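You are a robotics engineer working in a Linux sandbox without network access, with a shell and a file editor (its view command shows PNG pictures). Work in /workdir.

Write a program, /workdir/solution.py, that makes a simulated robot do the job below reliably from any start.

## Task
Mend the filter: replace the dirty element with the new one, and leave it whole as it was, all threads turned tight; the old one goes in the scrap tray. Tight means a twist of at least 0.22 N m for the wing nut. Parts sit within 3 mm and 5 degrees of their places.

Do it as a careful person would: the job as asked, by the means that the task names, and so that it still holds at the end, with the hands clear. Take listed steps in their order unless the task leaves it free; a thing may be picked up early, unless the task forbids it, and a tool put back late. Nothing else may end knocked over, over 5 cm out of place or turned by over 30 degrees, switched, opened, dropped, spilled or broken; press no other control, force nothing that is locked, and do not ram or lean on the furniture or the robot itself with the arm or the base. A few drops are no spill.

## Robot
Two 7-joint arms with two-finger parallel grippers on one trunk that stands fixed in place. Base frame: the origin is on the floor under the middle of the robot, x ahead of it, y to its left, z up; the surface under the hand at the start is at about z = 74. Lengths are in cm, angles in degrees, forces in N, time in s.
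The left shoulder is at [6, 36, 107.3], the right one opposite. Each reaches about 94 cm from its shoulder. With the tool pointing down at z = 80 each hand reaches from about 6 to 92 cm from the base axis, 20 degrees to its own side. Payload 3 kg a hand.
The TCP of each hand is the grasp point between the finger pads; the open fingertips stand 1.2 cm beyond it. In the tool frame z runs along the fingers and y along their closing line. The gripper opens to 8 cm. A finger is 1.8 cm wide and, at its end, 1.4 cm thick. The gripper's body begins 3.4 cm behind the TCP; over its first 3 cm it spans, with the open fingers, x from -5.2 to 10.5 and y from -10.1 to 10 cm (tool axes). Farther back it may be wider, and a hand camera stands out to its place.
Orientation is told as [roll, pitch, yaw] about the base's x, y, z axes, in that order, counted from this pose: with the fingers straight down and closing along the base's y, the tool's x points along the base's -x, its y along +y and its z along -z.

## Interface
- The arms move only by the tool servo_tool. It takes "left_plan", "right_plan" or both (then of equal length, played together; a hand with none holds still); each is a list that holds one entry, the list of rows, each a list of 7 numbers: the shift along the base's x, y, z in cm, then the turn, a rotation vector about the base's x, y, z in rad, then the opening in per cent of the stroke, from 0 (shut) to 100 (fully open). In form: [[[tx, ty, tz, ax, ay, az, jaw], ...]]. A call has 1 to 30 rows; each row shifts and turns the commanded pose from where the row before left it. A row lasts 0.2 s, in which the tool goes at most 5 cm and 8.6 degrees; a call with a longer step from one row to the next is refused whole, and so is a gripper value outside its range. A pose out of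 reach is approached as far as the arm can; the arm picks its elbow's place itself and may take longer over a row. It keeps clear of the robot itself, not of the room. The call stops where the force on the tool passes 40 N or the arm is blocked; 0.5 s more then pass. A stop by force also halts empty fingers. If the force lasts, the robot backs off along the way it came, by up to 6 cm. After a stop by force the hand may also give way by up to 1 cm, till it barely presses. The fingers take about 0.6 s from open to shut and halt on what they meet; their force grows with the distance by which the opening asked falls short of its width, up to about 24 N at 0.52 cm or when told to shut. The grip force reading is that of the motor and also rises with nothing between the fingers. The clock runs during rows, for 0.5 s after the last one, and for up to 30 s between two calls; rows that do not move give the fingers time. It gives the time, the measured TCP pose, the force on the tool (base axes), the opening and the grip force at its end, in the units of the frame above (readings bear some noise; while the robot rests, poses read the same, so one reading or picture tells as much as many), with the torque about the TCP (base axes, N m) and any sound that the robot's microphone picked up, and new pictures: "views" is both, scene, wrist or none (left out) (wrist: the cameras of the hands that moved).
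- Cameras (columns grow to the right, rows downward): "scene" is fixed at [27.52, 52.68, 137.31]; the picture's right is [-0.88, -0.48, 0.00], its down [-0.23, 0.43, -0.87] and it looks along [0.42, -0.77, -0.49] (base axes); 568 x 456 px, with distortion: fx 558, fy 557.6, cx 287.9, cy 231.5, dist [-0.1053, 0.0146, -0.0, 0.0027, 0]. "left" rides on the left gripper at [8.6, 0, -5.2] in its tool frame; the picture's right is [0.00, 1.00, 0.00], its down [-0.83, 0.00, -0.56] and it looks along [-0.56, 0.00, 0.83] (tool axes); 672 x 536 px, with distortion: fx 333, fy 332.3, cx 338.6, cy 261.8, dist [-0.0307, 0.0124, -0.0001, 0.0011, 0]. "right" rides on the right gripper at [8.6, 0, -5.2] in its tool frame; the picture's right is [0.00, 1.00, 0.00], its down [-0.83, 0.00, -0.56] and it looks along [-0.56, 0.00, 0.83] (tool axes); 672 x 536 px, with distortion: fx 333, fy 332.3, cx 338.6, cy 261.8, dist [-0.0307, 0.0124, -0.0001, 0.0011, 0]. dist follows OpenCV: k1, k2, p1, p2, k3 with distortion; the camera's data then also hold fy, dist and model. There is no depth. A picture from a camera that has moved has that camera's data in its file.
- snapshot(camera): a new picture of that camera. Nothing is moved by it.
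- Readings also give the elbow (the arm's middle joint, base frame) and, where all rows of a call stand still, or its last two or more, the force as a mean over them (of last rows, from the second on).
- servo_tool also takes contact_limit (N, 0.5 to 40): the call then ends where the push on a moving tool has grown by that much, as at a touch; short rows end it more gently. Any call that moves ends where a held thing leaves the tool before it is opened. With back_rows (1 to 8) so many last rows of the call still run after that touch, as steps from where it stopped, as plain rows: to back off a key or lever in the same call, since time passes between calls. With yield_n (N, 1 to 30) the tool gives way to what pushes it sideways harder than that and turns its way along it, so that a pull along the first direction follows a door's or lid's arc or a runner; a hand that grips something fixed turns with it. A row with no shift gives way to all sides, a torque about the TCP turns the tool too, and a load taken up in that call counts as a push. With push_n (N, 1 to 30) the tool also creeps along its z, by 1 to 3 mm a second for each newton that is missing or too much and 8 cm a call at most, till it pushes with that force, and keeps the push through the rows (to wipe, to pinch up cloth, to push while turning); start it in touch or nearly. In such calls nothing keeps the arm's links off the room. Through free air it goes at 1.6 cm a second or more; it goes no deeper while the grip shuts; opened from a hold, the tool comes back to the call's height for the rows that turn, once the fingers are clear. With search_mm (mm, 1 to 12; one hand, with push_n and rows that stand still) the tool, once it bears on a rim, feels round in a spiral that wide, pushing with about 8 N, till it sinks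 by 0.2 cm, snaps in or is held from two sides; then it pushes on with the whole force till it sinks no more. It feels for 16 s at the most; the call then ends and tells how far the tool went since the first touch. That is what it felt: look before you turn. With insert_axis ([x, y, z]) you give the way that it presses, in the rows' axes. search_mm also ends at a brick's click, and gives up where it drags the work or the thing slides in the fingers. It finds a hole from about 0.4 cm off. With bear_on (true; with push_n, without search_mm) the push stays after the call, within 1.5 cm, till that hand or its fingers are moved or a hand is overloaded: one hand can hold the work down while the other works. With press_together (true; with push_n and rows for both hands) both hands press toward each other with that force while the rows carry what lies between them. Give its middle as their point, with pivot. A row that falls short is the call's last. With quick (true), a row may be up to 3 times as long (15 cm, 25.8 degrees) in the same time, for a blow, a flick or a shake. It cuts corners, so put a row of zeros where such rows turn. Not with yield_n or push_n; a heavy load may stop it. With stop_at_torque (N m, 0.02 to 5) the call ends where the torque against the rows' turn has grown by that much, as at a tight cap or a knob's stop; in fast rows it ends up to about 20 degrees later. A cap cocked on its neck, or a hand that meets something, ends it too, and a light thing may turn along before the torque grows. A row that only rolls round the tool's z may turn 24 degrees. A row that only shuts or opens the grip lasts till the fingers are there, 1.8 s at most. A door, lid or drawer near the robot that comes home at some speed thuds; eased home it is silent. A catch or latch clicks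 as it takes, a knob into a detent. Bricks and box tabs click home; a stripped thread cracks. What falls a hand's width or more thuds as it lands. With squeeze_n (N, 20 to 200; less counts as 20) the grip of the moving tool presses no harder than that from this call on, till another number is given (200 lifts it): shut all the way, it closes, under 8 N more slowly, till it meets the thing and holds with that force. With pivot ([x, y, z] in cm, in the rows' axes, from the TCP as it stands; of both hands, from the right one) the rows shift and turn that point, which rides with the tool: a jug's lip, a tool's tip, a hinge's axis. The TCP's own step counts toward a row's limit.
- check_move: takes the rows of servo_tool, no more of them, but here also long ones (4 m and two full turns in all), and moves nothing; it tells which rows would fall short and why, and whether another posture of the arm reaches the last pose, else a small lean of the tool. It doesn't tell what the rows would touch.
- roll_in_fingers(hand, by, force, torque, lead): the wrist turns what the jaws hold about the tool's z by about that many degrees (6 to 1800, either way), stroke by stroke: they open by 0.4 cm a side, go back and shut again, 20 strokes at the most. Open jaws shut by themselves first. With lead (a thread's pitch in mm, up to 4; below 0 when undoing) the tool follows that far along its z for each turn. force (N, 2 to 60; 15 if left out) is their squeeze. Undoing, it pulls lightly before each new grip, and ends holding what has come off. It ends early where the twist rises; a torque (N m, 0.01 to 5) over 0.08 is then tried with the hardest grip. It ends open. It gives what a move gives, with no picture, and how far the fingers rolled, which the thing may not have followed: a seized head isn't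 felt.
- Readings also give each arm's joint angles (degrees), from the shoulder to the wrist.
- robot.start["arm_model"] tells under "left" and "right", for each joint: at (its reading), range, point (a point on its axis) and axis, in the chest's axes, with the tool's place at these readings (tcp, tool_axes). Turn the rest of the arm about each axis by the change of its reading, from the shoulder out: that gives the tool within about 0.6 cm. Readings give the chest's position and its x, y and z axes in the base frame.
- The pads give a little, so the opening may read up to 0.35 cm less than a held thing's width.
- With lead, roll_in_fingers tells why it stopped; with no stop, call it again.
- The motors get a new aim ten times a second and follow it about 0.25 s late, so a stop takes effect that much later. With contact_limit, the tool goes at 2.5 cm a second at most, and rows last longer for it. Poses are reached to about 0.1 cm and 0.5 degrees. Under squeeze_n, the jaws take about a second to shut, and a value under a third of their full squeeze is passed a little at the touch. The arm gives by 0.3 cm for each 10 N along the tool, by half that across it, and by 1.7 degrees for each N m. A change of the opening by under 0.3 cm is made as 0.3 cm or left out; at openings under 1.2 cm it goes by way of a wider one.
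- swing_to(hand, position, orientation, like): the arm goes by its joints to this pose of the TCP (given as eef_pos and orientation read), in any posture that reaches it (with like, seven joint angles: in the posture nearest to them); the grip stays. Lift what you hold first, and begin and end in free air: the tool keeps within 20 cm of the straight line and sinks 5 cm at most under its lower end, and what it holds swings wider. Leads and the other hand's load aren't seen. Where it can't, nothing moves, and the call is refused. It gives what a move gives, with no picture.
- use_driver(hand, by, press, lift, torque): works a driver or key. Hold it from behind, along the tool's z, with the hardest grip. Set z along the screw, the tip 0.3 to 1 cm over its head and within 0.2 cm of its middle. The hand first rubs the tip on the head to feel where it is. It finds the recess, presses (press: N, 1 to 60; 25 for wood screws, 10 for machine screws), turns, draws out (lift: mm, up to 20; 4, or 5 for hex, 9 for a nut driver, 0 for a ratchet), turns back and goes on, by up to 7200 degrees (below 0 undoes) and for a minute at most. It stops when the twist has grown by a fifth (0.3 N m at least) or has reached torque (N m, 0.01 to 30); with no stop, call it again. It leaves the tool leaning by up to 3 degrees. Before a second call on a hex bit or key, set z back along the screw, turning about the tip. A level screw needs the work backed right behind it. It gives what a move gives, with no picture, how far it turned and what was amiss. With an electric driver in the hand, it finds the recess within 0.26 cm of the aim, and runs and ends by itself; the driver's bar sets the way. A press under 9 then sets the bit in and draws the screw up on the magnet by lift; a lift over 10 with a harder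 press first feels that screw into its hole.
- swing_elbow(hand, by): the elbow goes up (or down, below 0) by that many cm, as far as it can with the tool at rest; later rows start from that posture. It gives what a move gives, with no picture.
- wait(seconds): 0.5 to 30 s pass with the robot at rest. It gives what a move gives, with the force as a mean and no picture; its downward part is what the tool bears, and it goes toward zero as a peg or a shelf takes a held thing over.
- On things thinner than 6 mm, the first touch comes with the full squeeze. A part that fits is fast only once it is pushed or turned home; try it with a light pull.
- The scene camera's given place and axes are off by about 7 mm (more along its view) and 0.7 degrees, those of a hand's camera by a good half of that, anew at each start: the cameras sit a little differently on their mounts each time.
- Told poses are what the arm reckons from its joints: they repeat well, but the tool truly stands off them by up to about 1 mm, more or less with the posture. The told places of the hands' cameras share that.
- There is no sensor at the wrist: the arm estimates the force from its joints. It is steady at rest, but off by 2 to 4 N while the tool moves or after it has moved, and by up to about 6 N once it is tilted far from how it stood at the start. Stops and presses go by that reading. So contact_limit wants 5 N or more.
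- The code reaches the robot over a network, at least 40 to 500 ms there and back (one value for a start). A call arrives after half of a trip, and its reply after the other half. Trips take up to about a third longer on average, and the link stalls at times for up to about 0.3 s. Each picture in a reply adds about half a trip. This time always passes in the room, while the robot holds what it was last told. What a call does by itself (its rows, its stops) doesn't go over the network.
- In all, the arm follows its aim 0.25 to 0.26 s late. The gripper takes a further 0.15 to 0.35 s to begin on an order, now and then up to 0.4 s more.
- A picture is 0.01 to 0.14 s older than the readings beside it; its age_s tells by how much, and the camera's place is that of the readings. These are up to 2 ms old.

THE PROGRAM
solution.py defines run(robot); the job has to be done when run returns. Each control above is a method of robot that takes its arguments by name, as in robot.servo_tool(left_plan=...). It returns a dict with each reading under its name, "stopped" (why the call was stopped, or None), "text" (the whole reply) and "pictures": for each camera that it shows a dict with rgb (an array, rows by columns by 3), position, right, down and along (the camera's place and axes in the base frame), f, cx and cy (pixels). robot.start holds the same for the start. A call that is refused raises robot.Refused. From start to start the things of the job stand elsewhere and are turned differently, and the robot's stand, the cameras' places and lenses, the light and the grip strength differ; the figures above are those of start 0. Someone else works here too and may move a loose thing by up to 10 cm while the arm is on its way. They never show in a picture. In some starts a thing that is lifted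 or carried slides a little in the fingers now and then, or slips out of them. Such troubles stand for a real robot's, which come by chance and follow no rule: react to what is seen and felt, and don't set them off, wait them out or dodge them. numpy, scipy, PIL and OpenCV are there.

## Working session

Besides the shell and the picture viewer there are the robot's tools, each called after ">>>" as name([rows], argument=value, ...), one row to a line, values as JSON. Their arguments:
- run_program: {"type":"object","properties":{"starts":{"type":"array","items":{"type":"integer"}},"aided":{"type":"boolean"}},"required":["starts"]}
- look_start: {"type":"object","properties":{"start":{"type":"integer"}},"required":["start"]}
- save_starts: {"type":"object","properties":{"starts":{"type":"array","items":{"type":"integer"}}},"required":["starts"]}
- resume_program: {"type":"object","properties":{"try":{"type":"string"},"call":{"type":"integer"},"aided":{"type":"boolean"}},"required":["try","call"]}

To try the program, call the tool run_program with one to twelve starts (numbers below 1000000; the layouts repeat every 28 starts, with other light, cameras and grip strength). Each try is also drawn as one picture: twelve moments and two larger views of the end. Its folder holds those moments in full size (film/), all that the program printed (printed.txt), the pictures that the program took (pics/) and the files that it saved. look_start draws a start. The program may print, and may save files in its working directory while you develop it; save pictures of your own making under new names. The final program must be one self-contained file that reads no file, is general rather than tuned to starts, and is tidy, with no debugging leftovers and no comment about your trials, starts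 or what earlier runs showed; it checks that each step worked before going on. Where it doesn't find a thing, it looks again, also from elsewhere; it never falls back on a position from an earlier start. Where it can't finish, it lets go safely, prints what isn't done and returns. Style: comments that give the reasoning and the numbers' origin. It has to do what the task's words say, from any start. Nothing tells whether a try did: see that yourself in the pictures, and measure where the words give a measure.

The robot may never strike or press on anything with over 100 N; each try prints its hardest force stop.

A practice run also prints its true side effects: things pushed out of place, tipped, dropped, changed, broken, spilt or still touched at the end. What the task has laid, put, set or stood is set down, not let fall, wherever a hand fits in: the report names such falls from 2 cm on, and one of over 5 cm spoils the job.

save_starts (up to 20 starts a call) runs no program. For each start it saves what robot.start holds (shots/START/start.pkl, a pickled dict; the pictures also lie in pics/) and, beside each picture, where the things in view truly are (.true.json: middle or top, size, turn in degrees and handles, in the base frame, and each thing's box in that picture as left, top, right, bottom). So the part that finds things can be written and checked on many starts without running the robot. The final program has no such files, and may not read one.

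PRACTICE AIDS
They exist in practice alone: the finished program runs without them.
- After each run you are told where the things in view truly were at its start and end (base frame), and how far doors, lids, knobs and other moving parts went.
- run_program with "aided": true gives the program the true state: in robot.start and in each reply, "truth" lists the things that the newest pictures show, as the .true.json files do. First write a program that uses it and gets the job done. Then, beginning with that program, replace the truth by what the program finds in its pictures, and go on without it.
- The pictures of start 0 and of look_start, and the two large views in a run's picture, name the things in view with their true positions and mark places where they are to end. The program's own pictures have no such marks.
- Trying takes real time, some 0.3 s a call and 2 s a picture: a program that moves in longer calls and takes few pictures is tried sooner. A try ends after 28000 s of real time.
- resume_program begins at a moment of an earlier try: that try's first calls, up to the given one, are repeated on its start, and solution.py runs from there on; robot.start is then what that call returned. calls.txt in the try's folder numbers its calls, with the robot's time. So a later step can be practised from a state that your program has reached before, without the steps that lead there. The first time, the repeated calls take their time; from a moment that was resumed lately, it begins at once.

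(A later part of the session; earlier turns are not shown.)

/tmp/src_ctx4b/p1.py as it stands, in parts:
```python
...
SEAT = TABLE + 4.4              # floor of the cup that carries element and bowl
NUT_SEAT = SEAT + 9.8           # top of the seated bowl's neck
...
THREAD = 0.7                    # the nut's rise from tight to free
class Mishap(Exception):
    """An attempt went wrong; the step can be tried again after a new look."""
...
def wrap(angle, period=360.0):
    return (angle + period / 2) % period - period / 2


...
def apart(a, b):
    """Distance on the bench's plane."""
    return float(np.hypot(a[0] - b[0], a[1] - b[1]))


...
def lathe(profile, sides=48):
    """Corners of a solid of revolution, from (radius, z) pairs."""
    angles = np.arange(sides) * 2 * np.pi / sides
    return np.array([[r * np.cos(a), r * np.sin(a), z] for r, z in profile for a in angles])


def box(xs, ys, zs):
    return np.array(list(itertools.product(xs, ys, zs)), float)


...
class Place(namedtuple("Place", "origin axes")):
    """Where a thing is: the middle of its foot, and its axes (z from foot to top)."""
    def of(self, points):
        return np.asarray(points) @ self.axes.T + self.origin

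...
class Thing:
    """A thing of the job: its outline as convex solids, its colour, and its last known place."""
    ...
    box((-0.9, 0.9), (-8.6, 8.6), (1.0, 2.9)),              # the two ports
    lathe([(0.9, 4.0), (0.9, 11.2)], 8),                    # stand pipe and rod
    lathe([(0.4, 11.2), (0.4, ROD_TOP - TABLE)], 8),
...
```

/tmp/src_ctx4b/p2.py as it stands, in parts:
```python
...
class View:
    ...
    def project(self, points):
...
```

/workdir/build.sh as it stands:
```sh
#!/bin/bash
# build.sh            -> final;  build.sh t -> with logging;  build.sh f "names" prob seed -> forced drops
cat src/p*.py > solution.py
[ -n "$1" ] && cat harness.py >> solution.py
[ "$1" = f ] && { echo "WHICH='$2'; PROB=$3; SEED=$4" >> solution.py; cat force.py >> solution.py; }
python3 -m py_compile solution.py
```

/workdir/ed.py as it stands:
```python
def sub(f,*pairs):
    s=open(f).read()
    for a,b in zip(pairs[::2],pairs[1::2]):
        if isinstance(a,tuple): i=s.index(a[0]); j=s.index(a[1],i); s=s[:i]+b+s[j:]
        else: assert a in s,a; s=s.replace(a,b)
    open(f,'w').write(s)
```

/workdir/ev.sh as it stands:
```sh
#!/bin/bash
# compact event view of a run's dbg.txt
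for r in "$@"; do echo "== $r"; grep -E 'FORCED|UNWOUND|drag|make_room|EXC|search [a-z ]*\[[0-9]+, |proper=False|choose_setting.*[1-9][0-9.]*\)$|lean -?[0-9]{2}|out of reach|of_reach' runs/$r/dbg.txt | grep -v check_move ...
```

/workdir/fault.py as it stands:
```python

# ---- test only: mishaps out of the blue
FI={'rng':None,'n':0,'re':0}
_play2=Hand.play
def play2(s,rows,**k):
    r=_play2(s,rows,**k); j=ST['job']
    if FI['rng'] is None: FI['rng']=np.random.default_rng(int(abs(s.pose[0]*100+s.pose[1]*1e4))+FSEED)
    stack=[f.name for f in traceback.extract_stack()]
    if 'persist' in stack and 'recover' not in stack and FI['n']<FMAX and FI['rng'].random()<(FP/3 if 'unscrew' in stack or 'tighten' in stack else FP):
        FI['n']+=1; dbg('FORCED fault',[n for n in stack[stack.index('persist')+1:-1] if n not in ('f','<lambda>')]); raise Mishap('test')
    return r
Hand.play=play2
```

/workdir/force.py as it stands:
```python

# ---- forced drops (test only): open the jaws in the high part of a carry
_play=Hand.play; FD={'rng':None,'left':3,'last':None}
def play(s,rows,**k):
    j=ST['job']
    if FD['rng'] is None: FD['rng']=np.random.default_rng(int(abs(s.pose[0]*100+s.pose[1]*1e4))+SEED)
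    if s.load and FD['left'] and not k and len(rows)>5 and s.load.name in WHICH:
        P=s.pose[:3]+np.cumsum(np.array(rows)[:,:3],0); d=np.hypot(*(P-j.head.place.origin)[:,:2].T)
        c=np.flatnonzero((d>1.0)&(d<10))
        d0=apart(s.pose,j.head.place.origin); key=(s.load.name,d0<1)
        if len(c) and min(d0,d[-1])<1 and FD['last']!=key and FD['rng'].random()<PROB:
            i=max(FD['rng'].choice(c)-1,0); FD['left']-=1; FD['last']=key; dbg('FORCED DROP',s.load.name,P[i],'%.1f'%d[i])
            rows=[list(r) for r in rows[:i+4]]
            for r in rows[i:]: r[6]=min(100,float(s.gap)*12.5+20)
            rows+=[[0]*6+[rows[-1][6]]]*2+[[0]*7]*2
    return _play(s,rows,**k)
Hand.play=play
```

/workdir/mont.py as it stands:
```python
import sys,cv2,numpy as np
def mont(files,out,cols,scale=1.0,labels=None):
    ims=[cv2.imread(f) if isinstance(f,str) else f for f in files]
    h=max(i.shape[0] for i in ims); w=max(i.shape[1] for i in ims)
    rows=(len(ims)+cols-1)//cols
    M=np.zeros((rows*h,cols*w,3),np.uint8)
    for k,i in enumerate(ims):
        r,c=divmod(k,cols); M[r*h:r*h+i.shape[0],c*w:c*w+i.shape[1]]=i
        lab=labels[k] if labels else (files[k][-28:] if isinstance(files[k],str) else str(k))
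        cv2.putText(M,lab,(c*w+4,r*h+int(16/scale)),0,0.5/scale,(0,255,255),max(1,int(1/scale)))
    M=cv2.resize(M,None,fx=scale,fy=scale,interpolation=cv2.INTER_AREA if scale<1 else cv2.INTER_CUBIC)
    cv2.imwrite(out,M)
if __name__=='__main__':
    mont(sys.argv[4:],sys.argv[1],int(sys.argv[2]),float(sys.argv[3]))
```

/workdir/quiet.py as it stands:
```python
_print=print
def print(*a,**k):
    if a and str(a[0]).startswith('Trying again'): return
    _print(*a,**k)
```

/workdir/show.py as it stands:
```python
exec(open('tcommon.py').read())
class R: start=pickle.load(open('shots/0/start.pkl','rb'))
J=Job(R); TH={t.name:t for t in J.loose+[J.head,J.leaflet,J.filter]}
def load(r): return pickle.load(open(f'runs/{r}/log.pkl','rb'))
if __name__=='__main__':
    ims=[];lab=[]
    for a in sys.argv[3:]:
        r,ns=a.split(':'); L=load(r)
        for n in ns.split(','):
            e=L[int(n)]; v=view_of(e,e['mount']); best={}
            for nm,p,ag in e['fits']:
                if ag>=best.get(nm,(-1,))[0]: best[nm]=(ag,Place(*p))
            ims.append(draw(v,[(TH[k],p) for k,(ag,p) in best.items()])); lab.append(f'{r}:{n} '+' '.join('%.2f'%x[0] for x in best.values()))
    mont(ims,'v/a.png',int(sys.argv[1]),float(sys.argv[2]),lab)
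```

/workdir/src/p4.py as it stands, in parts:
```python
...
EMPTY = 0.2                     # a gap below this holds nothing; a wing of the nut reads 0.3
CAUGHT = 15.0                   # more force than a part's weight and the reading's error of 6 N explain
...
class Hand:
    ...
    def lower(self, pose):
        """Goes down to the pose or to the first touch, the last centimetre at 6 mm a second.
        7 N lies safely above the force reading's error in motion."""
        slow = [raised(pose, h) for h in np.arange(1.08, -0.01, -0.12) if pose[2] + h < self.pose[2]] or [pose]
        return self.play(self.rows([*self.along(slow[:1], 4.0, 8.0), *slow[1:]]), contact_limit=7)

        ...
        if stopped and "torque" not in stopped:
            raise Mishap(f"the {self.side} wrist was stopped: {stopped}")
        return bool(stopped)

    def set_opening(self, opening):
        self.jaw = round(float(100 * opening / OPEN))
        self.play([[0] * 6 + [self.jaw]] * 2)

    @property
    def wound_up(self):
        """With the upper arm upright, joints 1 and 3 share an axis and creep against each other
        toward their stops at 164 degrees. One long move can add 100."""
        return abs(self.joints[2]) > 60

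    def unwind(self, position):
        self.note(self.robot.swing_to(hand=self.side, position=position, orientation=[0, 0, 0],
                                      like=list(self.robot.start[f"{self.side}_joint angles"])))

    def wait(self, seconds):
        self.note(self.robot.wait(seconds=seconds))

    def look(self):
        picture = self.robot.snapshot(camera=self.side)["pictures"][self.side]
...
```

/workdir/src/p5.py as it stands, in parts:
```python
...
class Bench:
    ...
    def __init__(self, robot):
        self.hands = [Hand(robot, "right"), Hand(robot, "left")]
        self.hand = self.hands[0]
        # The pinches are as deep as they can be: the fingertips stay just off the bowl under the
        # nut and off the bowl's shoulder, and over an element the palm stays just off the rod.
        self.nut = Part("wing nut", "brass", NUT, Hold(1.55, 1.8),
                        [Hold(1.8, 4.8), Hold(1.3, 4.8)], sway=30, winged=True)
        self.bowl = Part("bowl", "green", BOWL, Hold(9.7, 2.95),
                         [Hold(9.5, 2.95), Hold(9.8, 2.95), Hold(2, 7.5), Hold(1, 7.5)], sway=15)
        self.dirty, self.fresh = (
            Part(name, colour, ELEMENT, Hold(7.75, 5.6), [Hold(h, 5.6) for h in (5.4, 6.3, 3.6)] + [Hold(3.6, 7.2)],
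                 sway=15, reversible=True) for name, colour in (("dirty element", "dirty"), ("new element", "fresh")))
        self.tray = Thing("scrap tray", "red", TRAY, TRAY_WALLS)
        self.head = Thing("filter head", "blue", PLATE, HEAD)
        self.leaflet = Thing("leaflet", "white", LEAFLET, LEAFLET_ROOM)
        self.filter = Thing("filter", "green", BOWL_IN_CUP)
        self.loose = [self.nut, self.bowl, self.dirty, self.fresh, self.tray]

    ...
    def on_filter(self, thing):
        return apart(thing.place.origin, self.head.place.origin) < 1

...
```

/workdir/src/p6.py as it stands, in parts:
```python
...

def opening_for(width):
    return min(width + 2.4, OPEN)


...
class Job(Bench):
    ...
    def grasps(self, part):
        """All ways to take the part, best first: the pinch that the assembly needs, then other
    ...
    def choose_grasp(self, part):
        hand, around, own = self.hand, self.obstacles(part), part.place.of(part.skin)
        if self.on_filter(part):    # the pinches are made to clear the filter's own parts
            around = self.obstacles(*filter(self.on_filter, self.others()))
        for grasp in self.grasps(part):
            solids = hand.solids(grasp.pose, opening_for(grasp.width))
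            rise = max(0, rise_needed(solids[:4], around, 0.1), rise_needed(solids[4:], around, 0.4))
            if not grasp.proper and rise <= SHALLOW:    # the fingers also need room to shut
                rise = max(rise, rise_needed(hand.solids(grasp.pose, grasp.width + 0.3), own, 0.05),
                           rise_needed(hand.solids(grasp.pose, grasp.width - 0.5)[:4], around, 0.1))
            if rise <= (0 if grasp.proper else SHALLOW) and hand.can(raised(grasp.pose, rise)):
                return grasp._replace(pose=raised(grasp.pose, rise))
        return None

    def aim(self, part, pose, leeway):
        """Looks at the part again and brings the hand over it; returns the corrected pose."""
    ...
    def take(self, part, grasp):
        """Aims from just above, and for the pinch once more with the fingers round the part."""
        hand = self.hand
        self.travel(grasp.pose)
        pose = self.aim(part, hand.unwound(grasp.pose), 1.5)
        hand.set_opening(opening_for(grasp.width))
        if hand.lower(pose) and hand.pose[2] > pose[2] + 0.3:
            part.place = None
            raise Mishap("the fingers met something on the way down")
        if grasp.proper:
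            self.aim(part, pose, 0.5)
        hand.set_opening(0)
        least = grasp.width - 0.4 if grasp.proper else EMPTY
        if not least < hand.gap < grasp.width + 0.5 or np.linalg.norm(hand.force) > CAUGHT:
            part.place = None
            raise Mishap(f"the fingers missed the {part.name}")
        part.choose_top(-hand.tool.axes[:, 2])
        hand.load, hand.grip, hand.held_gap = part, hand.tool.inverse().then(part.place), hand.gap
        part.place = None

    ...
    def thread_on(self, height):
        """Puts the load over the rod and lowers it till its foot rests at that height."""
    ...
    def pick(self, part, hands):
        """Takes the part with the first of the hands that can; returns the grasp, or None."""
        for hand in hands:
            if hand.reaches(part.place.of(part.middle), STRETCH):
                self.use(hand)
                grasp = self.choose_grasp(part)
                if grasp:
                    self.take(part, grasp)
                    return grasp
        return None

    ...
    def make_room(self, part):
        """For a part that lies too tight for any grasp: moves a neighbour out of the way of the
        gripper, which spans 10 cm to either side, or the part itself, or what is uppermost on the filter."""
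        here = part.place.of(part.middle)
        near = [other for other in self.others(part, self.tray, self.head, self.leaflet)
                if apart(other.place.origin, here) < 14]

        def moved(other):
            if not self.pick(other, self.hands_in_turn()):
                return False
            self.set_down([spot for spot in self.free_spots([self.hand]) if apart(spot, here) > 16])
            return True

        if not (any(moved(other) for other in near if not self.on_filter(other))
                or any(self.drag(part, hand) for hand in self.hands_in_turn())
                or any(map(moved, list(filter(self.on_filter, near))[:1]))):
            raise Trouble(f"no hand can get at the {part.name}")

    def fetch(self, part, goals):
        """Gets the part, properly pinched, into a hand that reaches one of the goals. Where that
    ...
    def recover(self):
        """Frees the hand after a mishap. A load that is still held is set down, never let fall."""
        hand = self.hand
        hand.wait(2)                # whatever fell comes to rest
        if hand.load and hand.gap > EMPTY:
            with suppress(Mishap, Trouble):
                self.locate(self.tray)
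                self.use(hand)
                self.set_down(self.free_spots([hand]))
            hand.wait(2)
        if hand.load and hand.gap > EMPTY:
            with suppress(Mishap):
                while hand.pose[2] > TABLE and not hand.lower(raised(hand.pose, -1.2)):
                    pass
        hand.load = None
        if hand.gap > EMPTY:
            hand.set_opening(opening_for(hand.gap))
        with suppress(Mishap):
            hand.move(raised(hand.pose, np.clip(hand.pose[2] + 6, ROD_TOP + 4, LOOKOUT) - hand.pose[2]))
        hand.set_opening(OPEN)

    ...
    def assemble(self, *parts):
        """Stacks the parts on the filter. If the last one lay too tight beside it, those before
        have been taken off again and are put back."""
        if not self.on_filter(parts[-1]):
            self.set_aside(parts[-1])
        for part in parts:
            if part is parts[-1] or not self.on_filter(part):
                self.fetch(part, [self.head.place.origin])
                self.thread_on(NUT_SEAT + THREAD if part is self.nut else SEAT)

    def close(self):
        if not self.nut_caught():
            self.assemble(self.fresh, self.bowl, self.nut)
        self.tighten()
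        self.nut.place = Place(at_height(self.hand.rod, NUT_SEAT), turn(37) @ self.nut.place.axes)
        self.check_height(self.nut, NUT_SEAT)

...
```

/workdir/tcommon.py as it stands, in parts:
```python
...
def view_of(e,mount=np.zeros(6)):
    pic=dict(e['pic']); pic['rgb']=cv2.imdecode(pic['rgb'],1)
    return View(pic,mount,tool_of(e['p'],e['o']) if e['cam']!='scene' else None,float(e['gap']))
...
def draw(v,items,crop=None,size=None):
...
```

>>> run_program(starts=[44,50,52,53,54,55,56,57,58,59], aided=true)

```text
start 44: the program ran to its end; ended at 851 s after 435 calls; force stops 0; side effects: none; picture: runs/029_start44/film.png
truly, at the start (base frame, cm): new element middle [50.9, 28.0, 77.6], turned 75.0 degrees; filter bowl middle [62.0, 5.0, 83.3], turned -90.0 degrees; wing nut middle [62.0, 5.0, 89.4], turned -90.0 degrees; scrap tray top [57.0, -18.0, 74.4], turned -90.0 degrees; scrap tray middle [57.0, -18.0, 75.7], turned -90.0 degrees; leaflet middle [83.3, 8.5, 87.3], turned -71.0 degrees
truly, at the end (base frame, cm): filter bowl middle [62.0, 5.0, 83.3], turned -79.0 degrees; wing nut middle [62.0, 5.0, 89.4], turned -103.0 degrees; dirty element middle [56.9, -18.1, 78.0], turned -103.0 degrees; scrap tray top [57.0, -18.0, 74.4], turned -90.0 degrees
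t 851.2 pics 72 j3 126.9 cpu 21

start 50: the program ran to its end; ended at 719 s after 448 calls; force stops 0; side effects: none; picture: runs/029_start50/film.png
truly, at the start (base frame, cm): new element middle [55.8, 32.7, 77.6], turned -172.0 degrees; filter bowl middle [67.0, 5.0, 83.3], turned -90.0 degrees; wing nut middle [67.0, 5.0, 89.4], turned -90.0 degrees; scrap tray top [62.0, -18.0, 74.4], turned -90.0 degrees; scrap tray middle [62.0, -18.0, 75.7], turned -90.0 degrees
truly, at the end (base frame, cm): new element middle [66.9, 5.0, 82.0], turned 163.0 degrees; filter bowl middle [67.0, 5.0, 83.3], turned -99.0 degrees; wing nut middle [67.0, 5.0, 89.4], turned -119.0 degrees; dirty element middle [62.1, -18.0, 78.0], turned -107.0 degrees; scrap tray top [62.0, -18.0, 74.4], turned -90.0 degrees
t 718.6 pics 87 j3 126.3 cpu 19

start 52: the program ran to its end; ended at 650 s after 419 calls; force stops 0; side effects: none; picture: runs/029_start52/film.png
truly, at the start (base frame, cm): new element middle [60.4, 26.3, 77.6], turned -104.0 degrees; filter bowl middle [62.0, 0.0, 83.3], turned -90.0 degrees; wing nut middle [62.0, 0.0, 89.4], turned -90.0 degrees; scrap tray top [57.0, -23.0, 74.4], turned -90.0 degrees; scrap tray middle [57.0, -23.0, 75.7], turned -90.0 degrees
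truly, at the end (base frame, cm): filter bowl middle [62.0, 0.1, 83.3], turned -79.0 degrees; dirty element middle [57.0, -23.0, 78.0], turned -101.0 degrees; scrap tray top [57.0, -23.0, 74.4], turned -90.0 degrees
t 650.4 pics 70 j3 126.7 cpu 18

start 53: the program ran to its end; ended at 886 s after 586 calls; force stops 0; side effects: none; picture: runs/029_start53/film.png
truly, at the start (base frame, cm): new element middle [71.3, 6.6, 77.6], turned -180.0 degrees; filter bowl middle [62.0, 10.0, 83.3], turned -90.0 degrees; wing nut middle [62.0, 10.0, 89.4], turned -90.0 degrees; scrap tray top [57.0, -13.0, 74.4], turned -90.0 degrees; leaflet middle [90.0, 17.8, 87.3], turned -78.0 degrees; scrap tray middle [57.0, -13.0, 75.7], turned -90.0 degrees
truly, at the end (base frame, cm): filter bowl middle [62.0, 10.0, 83.3], turned 43.0 degrees; dirty element middle [56.9, -14.9, 78.0], turned 125.0 degrees; scrap tray top [56.8, -14.8, 74.4], turned -96.0 degrees
t 886.2 pics 119 j3 126.2 cpu 30

start 54: the program ran to its end; ended at 1040 s after 703 calls; force stops 0; side effects: of scrap was pushed out of place; picture: runs/029_start54/film.png
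truly, at the start (base frame, cm): new element middle [54.6, 21.3, 77.6], turned -122.0 degrees; filter bowl middle [67.0, 5.0, 83.3], turned -90.0 degrees; wing nut middle [67.0, 5.0, 89.4], turned -90.0 degrees; scrap tray top [62.0, -18.0, 74.4], turned -90.0 degrees; scrap tray middle [62.0, -18.0, 75.7], turned -90.0 degrees
truly, at the end (base frame, cm): new element middle [67.0, 5.0, 82.0], turned -113.0 degrees; filter bowl middle [67.0, 4.9, 83.3], turned 35.0 degrees; wing nut middle [67.0, 5.0, 89.4], turned -126.0 degrees; dirty element middle [61.5, -20.5, 78.0], turned -114.0 degrees; scrap tray top [59.9, -23.9, 74.4], turned -110.0 degrees
t 1039.8 pics 147 j3 41.9 cpu 35

start 55: the program ran to its end; ended at 692 s after 429 calls; force stops 0; side effects: none; picture: runs/029_start55/film.png
truly, at the start (base frame, cm): new element middle [36.5, 28.3, 77.6], turned 51.0 degrees; filter bowl middle [57.0, 10.0, 83.3], turned -90.0 degrees; wing nut middle [57.0, 10.0, 89.4], turned -90.0 degrees; scrap tray top [52.0, -13.0, 74.4], turned -90.0 degrees; leaflet middle [75.8, 4.0, 87.3], turned -88.0 degrees; scrap tray middle [52.0, -13.0, 75.7], turned -90.0 degrees
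truly, at the end (base frame, cm): filter bowl middle [57.0, 10.0, 83.3], turned -58.0 degrees; wing nut middle [57.0, 10.0, 89.4], turned -94.0 degrees; dirty element middle [51.9, -13.0, 78.0], turned -103.0 degrees; scrap tray top [52.0, -13.0, 74.4], turned -90.0 degrees
t 692.4 pics 80 j3 126.1 cpu 22

start 56: the program ran to its end; ended at 294 s after 141 calls; force stops 0; side effects: of bowl on the floor; picture: runs/029_start56/film.png
truly, at the start (base frame, cm): new element middle [73.6, 8.5, 77.6], turned 89.0 degrees; filter bowl middle [72.0, -10.0, 83.3], turned -90.0 degrees; wing nut middle [72.0, -10.0, 89.4], turned -90.0 degrees; scrap tray top [67.0, -33.0, 74.4], turned -90.0 degrees; scrap tray middle [67.0, -33.0, 75.7], turned -90.0 degrees
truly, at the end (base frame, cm): new element middle [73.6, 8.5, 77.6], turned 89.0 degrees; filter bowl middle [-22.2, 48.2, 3.8], turned 105.0 degrees; wing nut middle [56.1, -10.0, 75.2], turned -90.0 degrees; dirty element middle [72.0, -10.0, 82.0], turned -90.0 degrees; scrap tray top [67.0, -33.0, 74.4], turned -90.0 degrees
Stopped, as the bowl is not in sight. Not done: take the bowl off; put the dirty element in the scrap tray; put the new element on; put the bowl on; screw the wing nut on tight; see that the dirty element is still in the tray.
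t 294.2 pics 27 j3 52.3 cpu 6

start 57: the program ran to its end; ended at 767 s after 476 calls; force stops 0; side effects: none; picture: runs/029_start57/film.png
truly, at the start (base frame, cm): new element middle [60.7, 30.3, 77.6], turned 59.0 degrees; filter bowl middle [72.0, 10.0, 83.3], turned -90.0 degrees; wing nut middle [72.0, 10.0, 89.4], turned -90.0 degrees; scrap tray top [67.0, -13.0, 74.4], turned -90.0 degrees; scrap tray middle [67.0, -13.0, 75.7], turned -90.0 degrees
truly, at the end (base frame, cm): filter bowl middle [72.1, 10.1, 83.3], turned 121.0 degrees; wing nut middle [77.9, 23.1, 75.2], turned -47.0 degrees; dirty element middle [67.0, -13.0, 78.0], turned -118.0 degrees; scrap tray top [67.0, -13.0, 74.4], turned -90.0 degrees
Stopped, as no hand can get at the wing nut. Not done: screw the wing nut on tight; see that the dirty element is still in the tray.
t 767.2 pics 98 j3 126.9 cpu 33

start 58: the program ran to its end; ended at 487 s after 246 calls; force stops 0; side effects: of old on the floor; of old was dropped, not set down; picture: runs/029_start58/film.png
truly, at the start (base frame, cm): new element middle [52.7, 13.4, 77.6], turned -57.0 degrees; filter bowl middle [57.0, -5.0, 83.3], turned -90.0 degrees; wing nut middle [57.0, -5.0, 89.4], turned -90.0 degrees; scrap tray top [52.0, -28.0, 74.4], turned -90.0 degrees; scrap tray middle [52.0, -28.0, 75.7], turned -90.0 degrees; leaflet middle [75.9, 0.0, 87.3], turned -94.0 degrees
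truly, at the end (base frame, cm): new element middle [52.7, 13.4, 77.6], turned -57.0 degrees; filter bowl middle [41.0, -5.1, 78.9], turned -76.0 degrees; wing nut middle [43.0, 6.8, 75.2], turned -114.0 degrees; scrap tray top [52.0, -28.6, 74.4], turned -92.0 degrees
Stopped, as the dirty element is not in sight. Not done: put the dirty element in the scrap tray; put the new element on; put the bowl on; screw the wing nut on tight; see that the dirty element is still in the tray.
t 487.3 pics 53 j3 125.9 cpu 17

start 59: the program ran to its end; ended at 621 s after 327 calls; force stops 0; side effects: none; picture: runs/029_start59/film.png
truly, at the start (base frame, cm): new element middle [72.3, 16.1, 77.6], turned -96.0 degrees; filter bowl middle [67.0, -5.0, 83.3], turned -90.0 degrees; wing nut middle [67.0, -5.0, 89.4], turned -90.0 degrees; scrap tray top [62.0, -28.0, 74.4], turned -90.0 degrees; scrap tray middle [62.0, -28.0, 75.7], turned -90.0 degrees
truly, at the end (base frame, cm): new element middle [72.3, 16.1, 77.6], turned -96.0 degrees; filter bowl middle [67.0, -5.0, 83.3], turned -90.0 degrees; wing nut middle [59.2, -8.1, 75.2], turned 98.0 degrees; scrap tray top [62.0, -28.0, 74.4], turned -90.0 degrees
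Stopped, as too many attempts failed. Not done: take the wing nut off; take the bowl off; put the dirty element in the scrap tray; put the new element on; put the bowl on; screw the wing nut on tight; see that the dirty element is still in the tray.
t 620.7 pics 69 j3 126.3 cpu 29
```

```bash
cd /workdir && ./ev.sh 029_start54 029_start56 029_start57 029_start58 029_start59 | grep -v "fault\| test \|UNWOUND" | cut -c1-140
```

```text
== 029_start54
#60 search nut [13, 14, 15] [0.7] [67. 5.0 88.4] tilt 0.3 hz 95 T 0 yaw 169.0
#144 EXC set_down the bowl slipped pic 23 ag 0.5 [66.9 5.1 92.9 84.2 0.2 ] 0.0
#155 search bowl [25, 26, 27] [0.8] [66.9 5.0 78.4] tilt 0.5 hz 130 T 0 yaw -83.0
#187 FORCED DROP bowl [ 66.9 3.2 100.4] 1.8
#188 EXC set_down the bowl slipped pic 36 ag 0.5 [66.9 -1.1 98.4 80.4 -0. ] 0.0
#199 search bowl [38, 39, 40] [0.8] [66.9 5.1 83.3] tilt 32.2 hz -75 T 33 yaw -74.0
#206 take bowl ([ 68.2, 0.2, 91.7, 104.8 , -10. ]), width=2.9
#222 take bowl ([ 68.2, 0.3, 91.6, 104.8, -10. ]), width=2.9
#271 EXC set_down the dirty slipped pic 56 ag 0.5 [66.9 5.1 91.7 84.3 0. ] 3.5
#282 search dirty [58, 59, 60] [0.8] [66.9 5.0 85.7] tilt 179.6 hz 23 T 0 yaw -84.0
#320 FORCED DROP new [63.9 8.9 97.2] 5.0
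#321 EXC thread_on the new slipped pic 70 ag 0.6 [67.0 4.9 98.4 78.8 -0.2 ] 0.0
#334 search new [72, 73, 74] [0.6] [54.2 10.4 76.8] tilt 90.3 hz 133 T 90 yaw 43.0
#344 take new ([ 50.5 , 14.3, 76.8 , -46.6 , -30. ]), width=5.6
#418 FORCED DROP bowl [66.9 -1.2 98.5] 6.3
#419 EXC thread_on the bowl slipped pic 91 ag 0.7 [ 66.9 3.0 100.5 79.9 -0.3 ] 0.0
#430 search bowl [93, 94, 95] [0.8] [69.2 -3.3 82.1] tilt 136.1 hz -94 T 136 yaw 75.0
#436 EXC confirm the scrap tray gone pic 98 ag 0.1 [ 62.1 -17.9 99.9 18. 0.3 ] 8.0
#444 search scrap tray [100, 101, 102] [0.6] [ 59.9 -23.8 73.8] tilt 0.3 hz -136 T 0 yaw -110.0
#445 take bowl ([ 69.2, -4.0, 81.8, 86.1, -15. ]), width=7.5
#458 >choose_setting (array([55. , 21.0, 74. ]), 124.3, 90)
#462 !! servo_tool right hand out of reach, approached as far as the arm can: row 1 (row 1: the arm is stretched; short by 0.5 cm and 0.0 de
#462 EXC set_down the right arm was stopped: out of reach pic 104 ag 0.8 [ 52.7 24.0 79.8 124.3 31.2 ] 7.5
#470 >choose_setting (array([55. , 21.0, 74. ]), 124.3, 90)
#474 !! servo_tool right hand out of reach, approached as far as the arm can: row 1 (row 1: the arm is stretched; short by 0.3 cm and 0.0 de
#474 EXC set_down the right arm was stopped: out of reach pic 105 ag 0.8 [ 52.7 24. 79.3 124.3 31.2 ] 7.5
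#489 search bowl [107, 108, 109] [0.7] [52.1 24.2 77.8] tilt 89.5 hz -56 T 90 yaw 34.0
#496 take bowl ([ 57.5, 16.4, 78.3 , 124.4, 0. ]), width=2.9
#508 >choose_setting (array([ 71. , -10.9, 74. ]), 126.0, 90)
#526 search bowl [116, 117, 118] [0.7] [68.3 -7.3 77.7] tilt 89.3 hz -54 T 90 yaw 35.0
#527 take bowl ([ 74.0, -15.3, 77.8, 125.5, -30. ]), width=2.9
#537 EXC set_down the bowl slipped pic 119 ag 0.7 [68.5 -8.8 85.2 55.9 -0.4 ] 0.0
#548 search bowl [121, 122, 123] [0.7] [78.6 -4.1 77.8] tilt 90.1 hz -90 T 90 yaw 180.0
#555 take bowl ([ 78.5, -13.9, 77.8, 89.8, -30. ]), width=2.9
== 029_start56
#109 FORCED DROP bowl [67.5 -2.8 93.6] 8.4
#110 EXC set_down the bowl slipped pic 15 ag 0.6 [66.3 -0.9 88.6 72.1 0. ] 0.0
== 029_start57
#72 search nut [16, 17, 18] [0.7] [72.0 10.0 88.5] tilt 0.4 hz -73 T 0 yaw 25.0
#125 FORCED DROP nut [72.0 11.4 92.3] 1.4
#126 EXC set_down the nut slipped pic 22 ag 0.6 [71.6 15.3 90.5 -5.9 -0.1 ] 0.0
#139 search nut [24, 25, 26] [0.7] [78.4 22.7 74.0] tilt 0.7 hz -119 T 0 yaw -48.0
#155 FORCED DROP bowl [72.0 18.8 94.6] 8.8
#156 EXC set_down the bowl slipped pic 30 ag 0.5 [ 72.0 20.1 89.1 -62. 0.2 ] 0.0
#167 search bowl [32, 33, 34] [0.7] [59.9 41.0 82.1] tilt 137.1 hz -18 T 136 yaw 77.0
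#174 take bowl ([ 60.6, 40.8, 81.7, -18.4, 15. ]), width=7.5
#185 >choose_setting (array([70.0, 38.0, 74. ]), -73.1, 90)
#203 search bowl [41, 42, 43] [0.7] [68.7 42.5 77.7] tilt 90.0 hz -74 T 90 yaw 16.0
#204 take bowl ([ 71.4, 33.4, 78.2 , -73.6, 0. ]), width=2.9
#218 >choose_setting (array([72.0, 30.0, 74. ]), 99.8, 90)
#220 EXC set_down the bowl slipped pic 44 ag 0.7 [71.3 35.0 79.9 99.8 0.1 ] 0.3
#234 search bowl [46, 47, 48] [0.7] [71.7 22.8 77.8] tilt 89.4 hz 85 T 90 yaw 174.0
#242 take bowl ([ 71.9, 24.8, 78.2, 264.8 , 0. ]), width=7.5
#253 >choose_setting (array([72.0, 30.0, 74. ]), -125.1, 90)
#272 search bowl [55, 56, 57] [0.7] [69.5 26.4 77.7] tilt 89.7 hz 55 T 90 yaw 145.0
#273 take bowl ([ 70.6, 28.1, 78.2 , 234.8, 0. ]), width=7.5
#292 take bowl ([ 70.7, 28.0, 78.2 , 235.1, 0. ]), width=7.5
#300 >choose_setting (array([72.0, 30.0, 74. ]), -95.1, 90)
#320 search bowl [66, 67, 68] [0.7] [71.5 25.6 77.5] tilt 88.2 hz 85 T 90 yaw 175.0
#324 take bowl ([ 71.7, 27.6, 78.2 , 265.1, 0. ]), width=7.5
#332 >choose_setting (array([72.0, 30.0, 74. ]), -80.1, 90)
#352 search bowl [72, 73, 74] [0.7] [72.6 25.7 77.5] tilt 88.9 hz 100 T 90 yaw -170.0
#353 take bowl ([ 71. , 35.3, 77.7, 279.9, -30. ]), width=2.9
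#449 make_room nut
#449 drag nut
#469 search nut [95, 96, 97] [0.8] [77.8 23.0 74.0] tilt 0.2 hz 170 T 0 yaw -47.0
#469 make_room nut
#469 drag nut
#469 drag nut
#471 EXC make_room no hand can get at the nut pic 97 ag 0.0 [ 40.0 -57.9 109.9 -0.2 -0.1 ] 8.0
== 029_start58
#140 EXC set_down the dirty slipped pic 22 ag 0.5 [56.9 -4.9 89.9 72.5 0. ] 1.8
#143 EXC set_down the dirty slipped pic 22 ag 0.5 [57.0 -5.0 89.8 72.6 0. ] 0.7
#168 search dirty [27, 28, 29] [0.7] [57.0 -4.9 85.7 ] tilt 179.9 hz -98 T 0 yaw -91.0
#187 FORCED DROP dirty [ 57.0 -11.3 90.2] 6.4
#188 EXC set_down the dirty slipped pic 35 ag 0.5 [ 56.9 -14.6 86.7 64.1 0. ] 0.0
#209 search dirty [40, 41, 42] [0.0] [84.6 73.2 73.3] tilt 12.5 hz 65
#233 search dirty [48, 49, 50] [] 
== 029_start59
#90 FORCED DROP nut [65.6 -5.0 92.3] 1.3
#91 EXC set_down the nut slipped pic 11 ag 0.7 [ 61.6 -5.0 89.3 134.2 0.2 ] 0.0
#104 search nut [13, 14, 15] [0.8] [58.8 1.8 75.0] tilt 91.8 hz -46 T 90 yaw -137.0
#110 make_room nut
#110 drag nut
#129 search nut [19, 20, 21] [0.8] [58.7 1.9 74.9] tilt 90.0 hz -47 T 90 yaw -137.0
#132 make_room nut
#132 drag nut
#151 search nut [23, 24, 25] [0.8] [58.5 2.1 75.0] tilt 90.7 hz -47 T 90 yaw -138.0
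#152 take nut ([ 59.4, 1.1, 75.5, -1.6, -20. ]), width=4.8
#161 >choose_setting (array([50.9, -4.9, 74. ]), 79.5, 180)
#163 EXC set_down the nut slipped pic 26 ag 0.8 [57.0 -0.5 84.8 22.3 0. ] 0.0
#176 search nut [28, 29, 30] [0.7] [59.1 -8.0 74.0] tilt 0.1 hz 9 T 0 yaw 98.0
#182 take nut ([ 59.1, -8.0, 76.2, 397.9, -20. ]), width=4.8
#187 EXC take the fingers met something on the way down pic 33 ag 0.8 [ 59.1 -8.1 76.7 37.4 -19.9 ] 7.1
#202 search nut [35, 36, 37] [0.8] [59.1 -8.1 74. ] tilt 0.1 hz -90 T 0 yaw 98.0
#208 take nut ([ 59.1, -8.1, 76.2, 38.1, -20. ]), width=4.8
#213 EXC take the fingers met something on the way down pic 40 ag 0.8 [ 59.1 -8.0 76.7 37.5 -20.1 ] 7.1
#228 search nut [42, 43, 44] [0.7] [59.1 -8.1 74.0] tilt 0.2 hz 19 T 0 yaw 98.0
#236 take nut ([ 59.1, -8.1 , 76.2, 398.1, -20. ]), width=4.8
#241 EXC take the fingers met something on the way down pic 47 ag 0.8 [ 59.1 -8.1 76.7 37.1 -19.9 ] 7.1
#255 search nut [49, 50, 51] [0.8] [59.1 -8.1 74.0] tilt 0.3 hz 118 T 0 yaw 98.0
#261 take nut ([ 59.1, -8.1 , 76.2, 37.9, -20. ]), width=4.8
#266 EXC take the fingers met something on the way down pic 54 ag 0.8 [ 59.1 -8.0 76.7 37.3 -19.9 ] 7.1
#281 search nut [56, 57, 58] [0.7] [59.1 -8.1 74. ] tilt 0.1 hz -106 T 0 yaw 98.0
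#287 take nut ([ 59.1, -8.1, 76.2, 397.8, -20. ]), width=4.8
#292 EXC take the fingers met something on the way down pic 61 ag 0.8 [ 59.2 -8.1 76.7 37.3 -19.7 ] 7.1
#307 search nut [63, 64, 65] [0.8] [59.1 -8.1 74.0] tilt 0.2 hz 93 T 0 yaw 98.0
#313 take nut ([ 59.1, -8.1 , 76.2, 38.1 , -20. ]), width=4.8
#318 EXC take the fingers met something on the way down pic 68 ag 0.8 [ 59.0 -8.1 76.7 36.7 -20.4 ] 7.1
```

```bash
cd /workdir && cat > t_y.py <<'EOF'
from tcommon import *
L=pickle.load(open('runs/029_start59/log.pkl','rb'))
B=[lathe([(0.8,0.8),(0.8,0.9),(0.6,1.4)],12)+c for c in box((-4.7,4.7),(-6.7,6.7),(0,))]
th=Thing('b','blue',B); ims=[]
for n in (33,35,36,37):
    e=L[n]; v=view_of(e,e['mount']); p=Place(*e['known']['filter head'])
    im=draw(v,[])
    for b in B:
        for q in v.project(p.of(b)): cv2.circle(im,tuple(int(x) for x in np.clip(q,-999,999)),0,(0,0,255),-1)
    ims.append(im)
cv2.imwrite('v/a.png',np.vstack([np.hstack(ims[:2]),np.hstack(ims[2:])]))
EOF
python3 t_y.py
```

```text
(no output)
```

View /workdir/v/a.png

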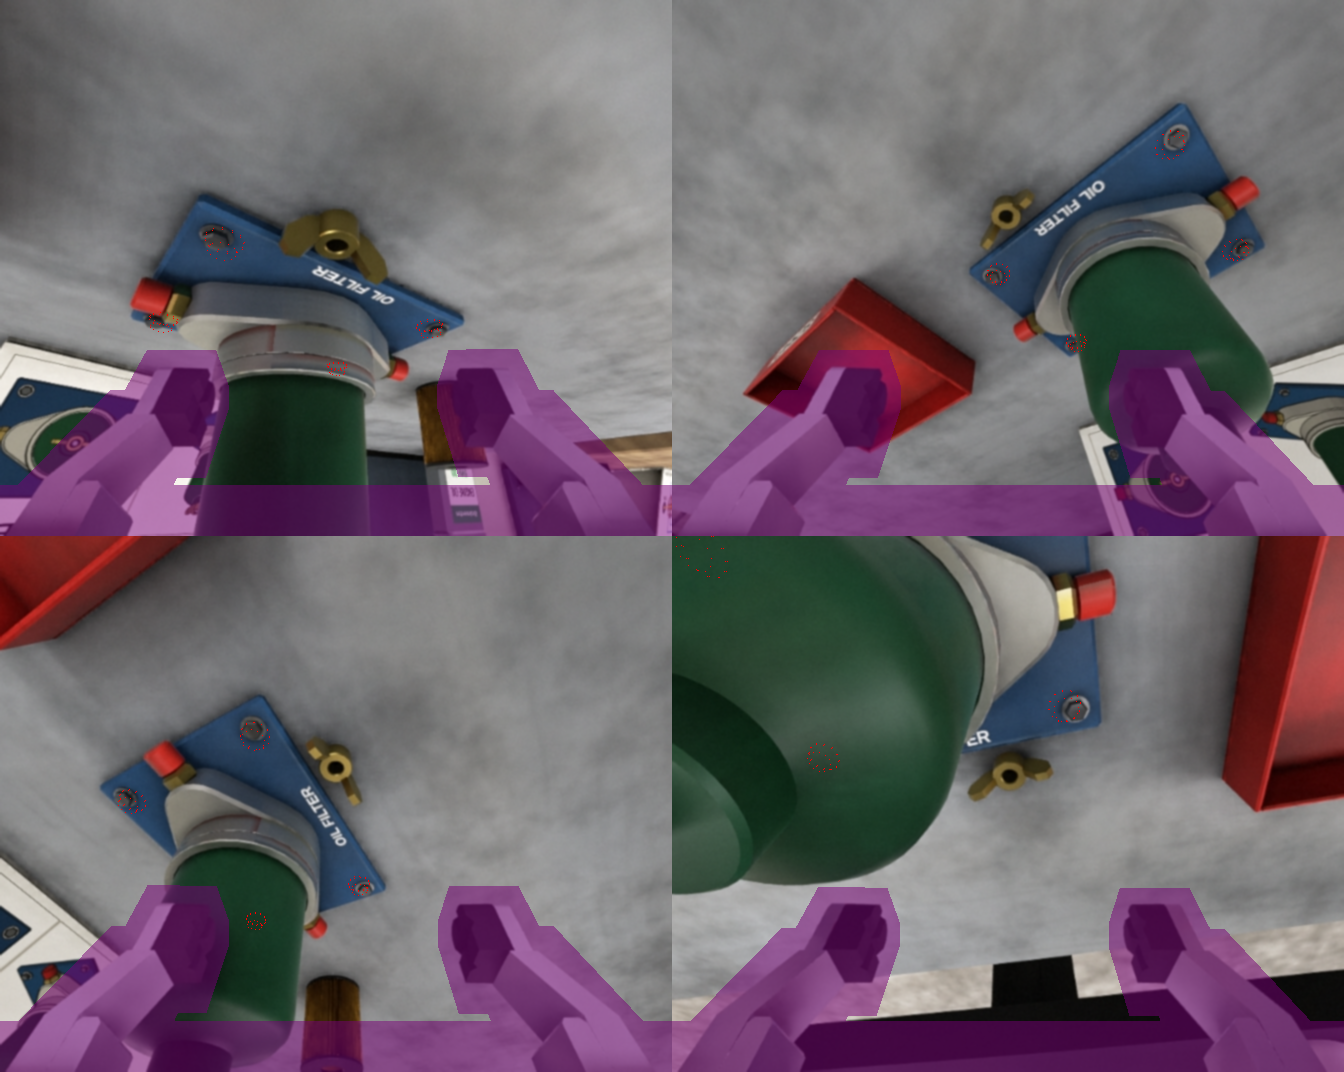

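```bash
cd /workdir && cat > e_.py <<'EOF'
from ed import sub
sub('src/p1.py',
'''    lathe([(0.9, 4.0), (0.9, 11.2)], 8),''','''    *(lathe([(0.6, 0.8), (0.6, 1.5)], 6) + bolt for bolt in box((-4.8, 4.8), (-6.8, 6.8), (0,))),
    lathe([(0.9, 4.0), (0.9, 11.2)], 8),''')
sub('src/p4.py',
'''    @property
    def wound_up(self):''','''    @property
    def holding(self):
        """Whether the gap still fits the load; fingers that have lost it may have shut on the rod."""
        return bool(self.load) and self.gap > (EMPTY if self.load.winged else self.load.pinch.width - 1)

    @property
    def wound_up(self):''')
sub('src/p5.py',
'''        self.loose = [self.nut,''','''        self.failed_grasps = []
        self.loose = [self.nut,''')
sub('src/p6.py',
'if hand.load and hand.gap > EMPTY:','if hand.holding:',
'''        for grasp in self.grasps(part):
''','''        for grasp in self.grasps(part):
            if any(alike(grasp.pose, pose) for pose in self.failed_grasps):
                continue
''',
'''def opening_for(width):''','''def alike(a, b):
    """Whether two poses put the fingers in about the same places."""
    return apart(a, b) < 1 and abs(wrap(a[3] - b[3], 180)) < 10 and abs(abs(a[4]) - abs(b[4])) < 8


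def opening_for(width):''',
'''                if grasp:
                    self.take(part, grasp)
                    return grasp
''','''                if grasp:
                    self.take(part, grasp)
                    return grasp
''',
'''        if hand.lower(pose) and hand.pose[2] > pose[2] + 0.3:
            part.place = None
            raise Mishap("the fingers met something on the way down")
        if grasp.proper:
            self.aim(part, pose, 0.5)
        hand.set_opening(0)
        least = grasp.width - 0.4 if grasp.proper else EMPTY
        if not least < hand.gap < grasp.width + 0.5 or np.linalg.norm(hand.force) > CAUGHT:
            part.place = None
            raise Mishap(f"the fingers missed the {part.name}")
''','''        blocked = hand.lower(pose) and hand.pose[2] > pose[2] + 0.3
        if not blocked:
            if grasp.proper:
                self.aim(part, pose, 0.5)
            hand.set_opening(0)
        least = grasp.width - 0.4 if grasp.proper else EMPTY        # the pads give by up to 0.35
        if blocked or not least < hand.gap < grasp.width + 0.5 or np.linalg.norm(hand.force) > CAUGHT:
            part.place = None
            if not grasp.proper:
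                self.failed_grasps.append(pose)
            raise Mishap(f"the fingers did not get hold of the {part.name}")
''',
('''        """Stacks the parts on the filter.''','''    def close(self):'''),
'''        """Puts the last of the parts on the filter, and those before it if they are off again."""
        for count, part in enumerate(parts):
            if part is parts[-1] or not self.on_filter(part):
                self.fetch(part, [self.head.place.origin])
                if not all(map(self.on_filter, parts[:count])):
                    raise Mishap(f"the filter had to be opened to get at the {part.name}")
                self.thread_on(NUT_SEAT + THREAD if part is self.nut else SEAT)

''',
'if apart(other.place.origin, here) < 14]','if apart(other.place.origin, here) < 16]',
'if apart(spot, here) > 16])','if apart(spot, here) > 17])')
EOF
python3 e_.py && ./build.sh && sed -n '/def set_aside/,/def scrap/p' src/p6.py
```

```text
    def set_aside(self, part):
        if self.on_filter(part) or not part.stands or apart(part.place.origin, self.head.place.origin) < 13:
            self.fetch(part, [self.head.place.origin])
            self.set_down(self.free_spots([self.hand]))

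    def scrap(self):
```

```bash
cd /workdir && cp -r src /tmp/src_ctx4c && ./build.sh f "wing nut,bowl,dirty element,new element" 0.4 11 && echo "FSEED=2; FMAX=3; FP=0.012" >> solution.py && cat fault.py quiet.py >> solution.py; python3 show.py 3 0.7 029_start57:95,96,97
```

```text
(no output)
```

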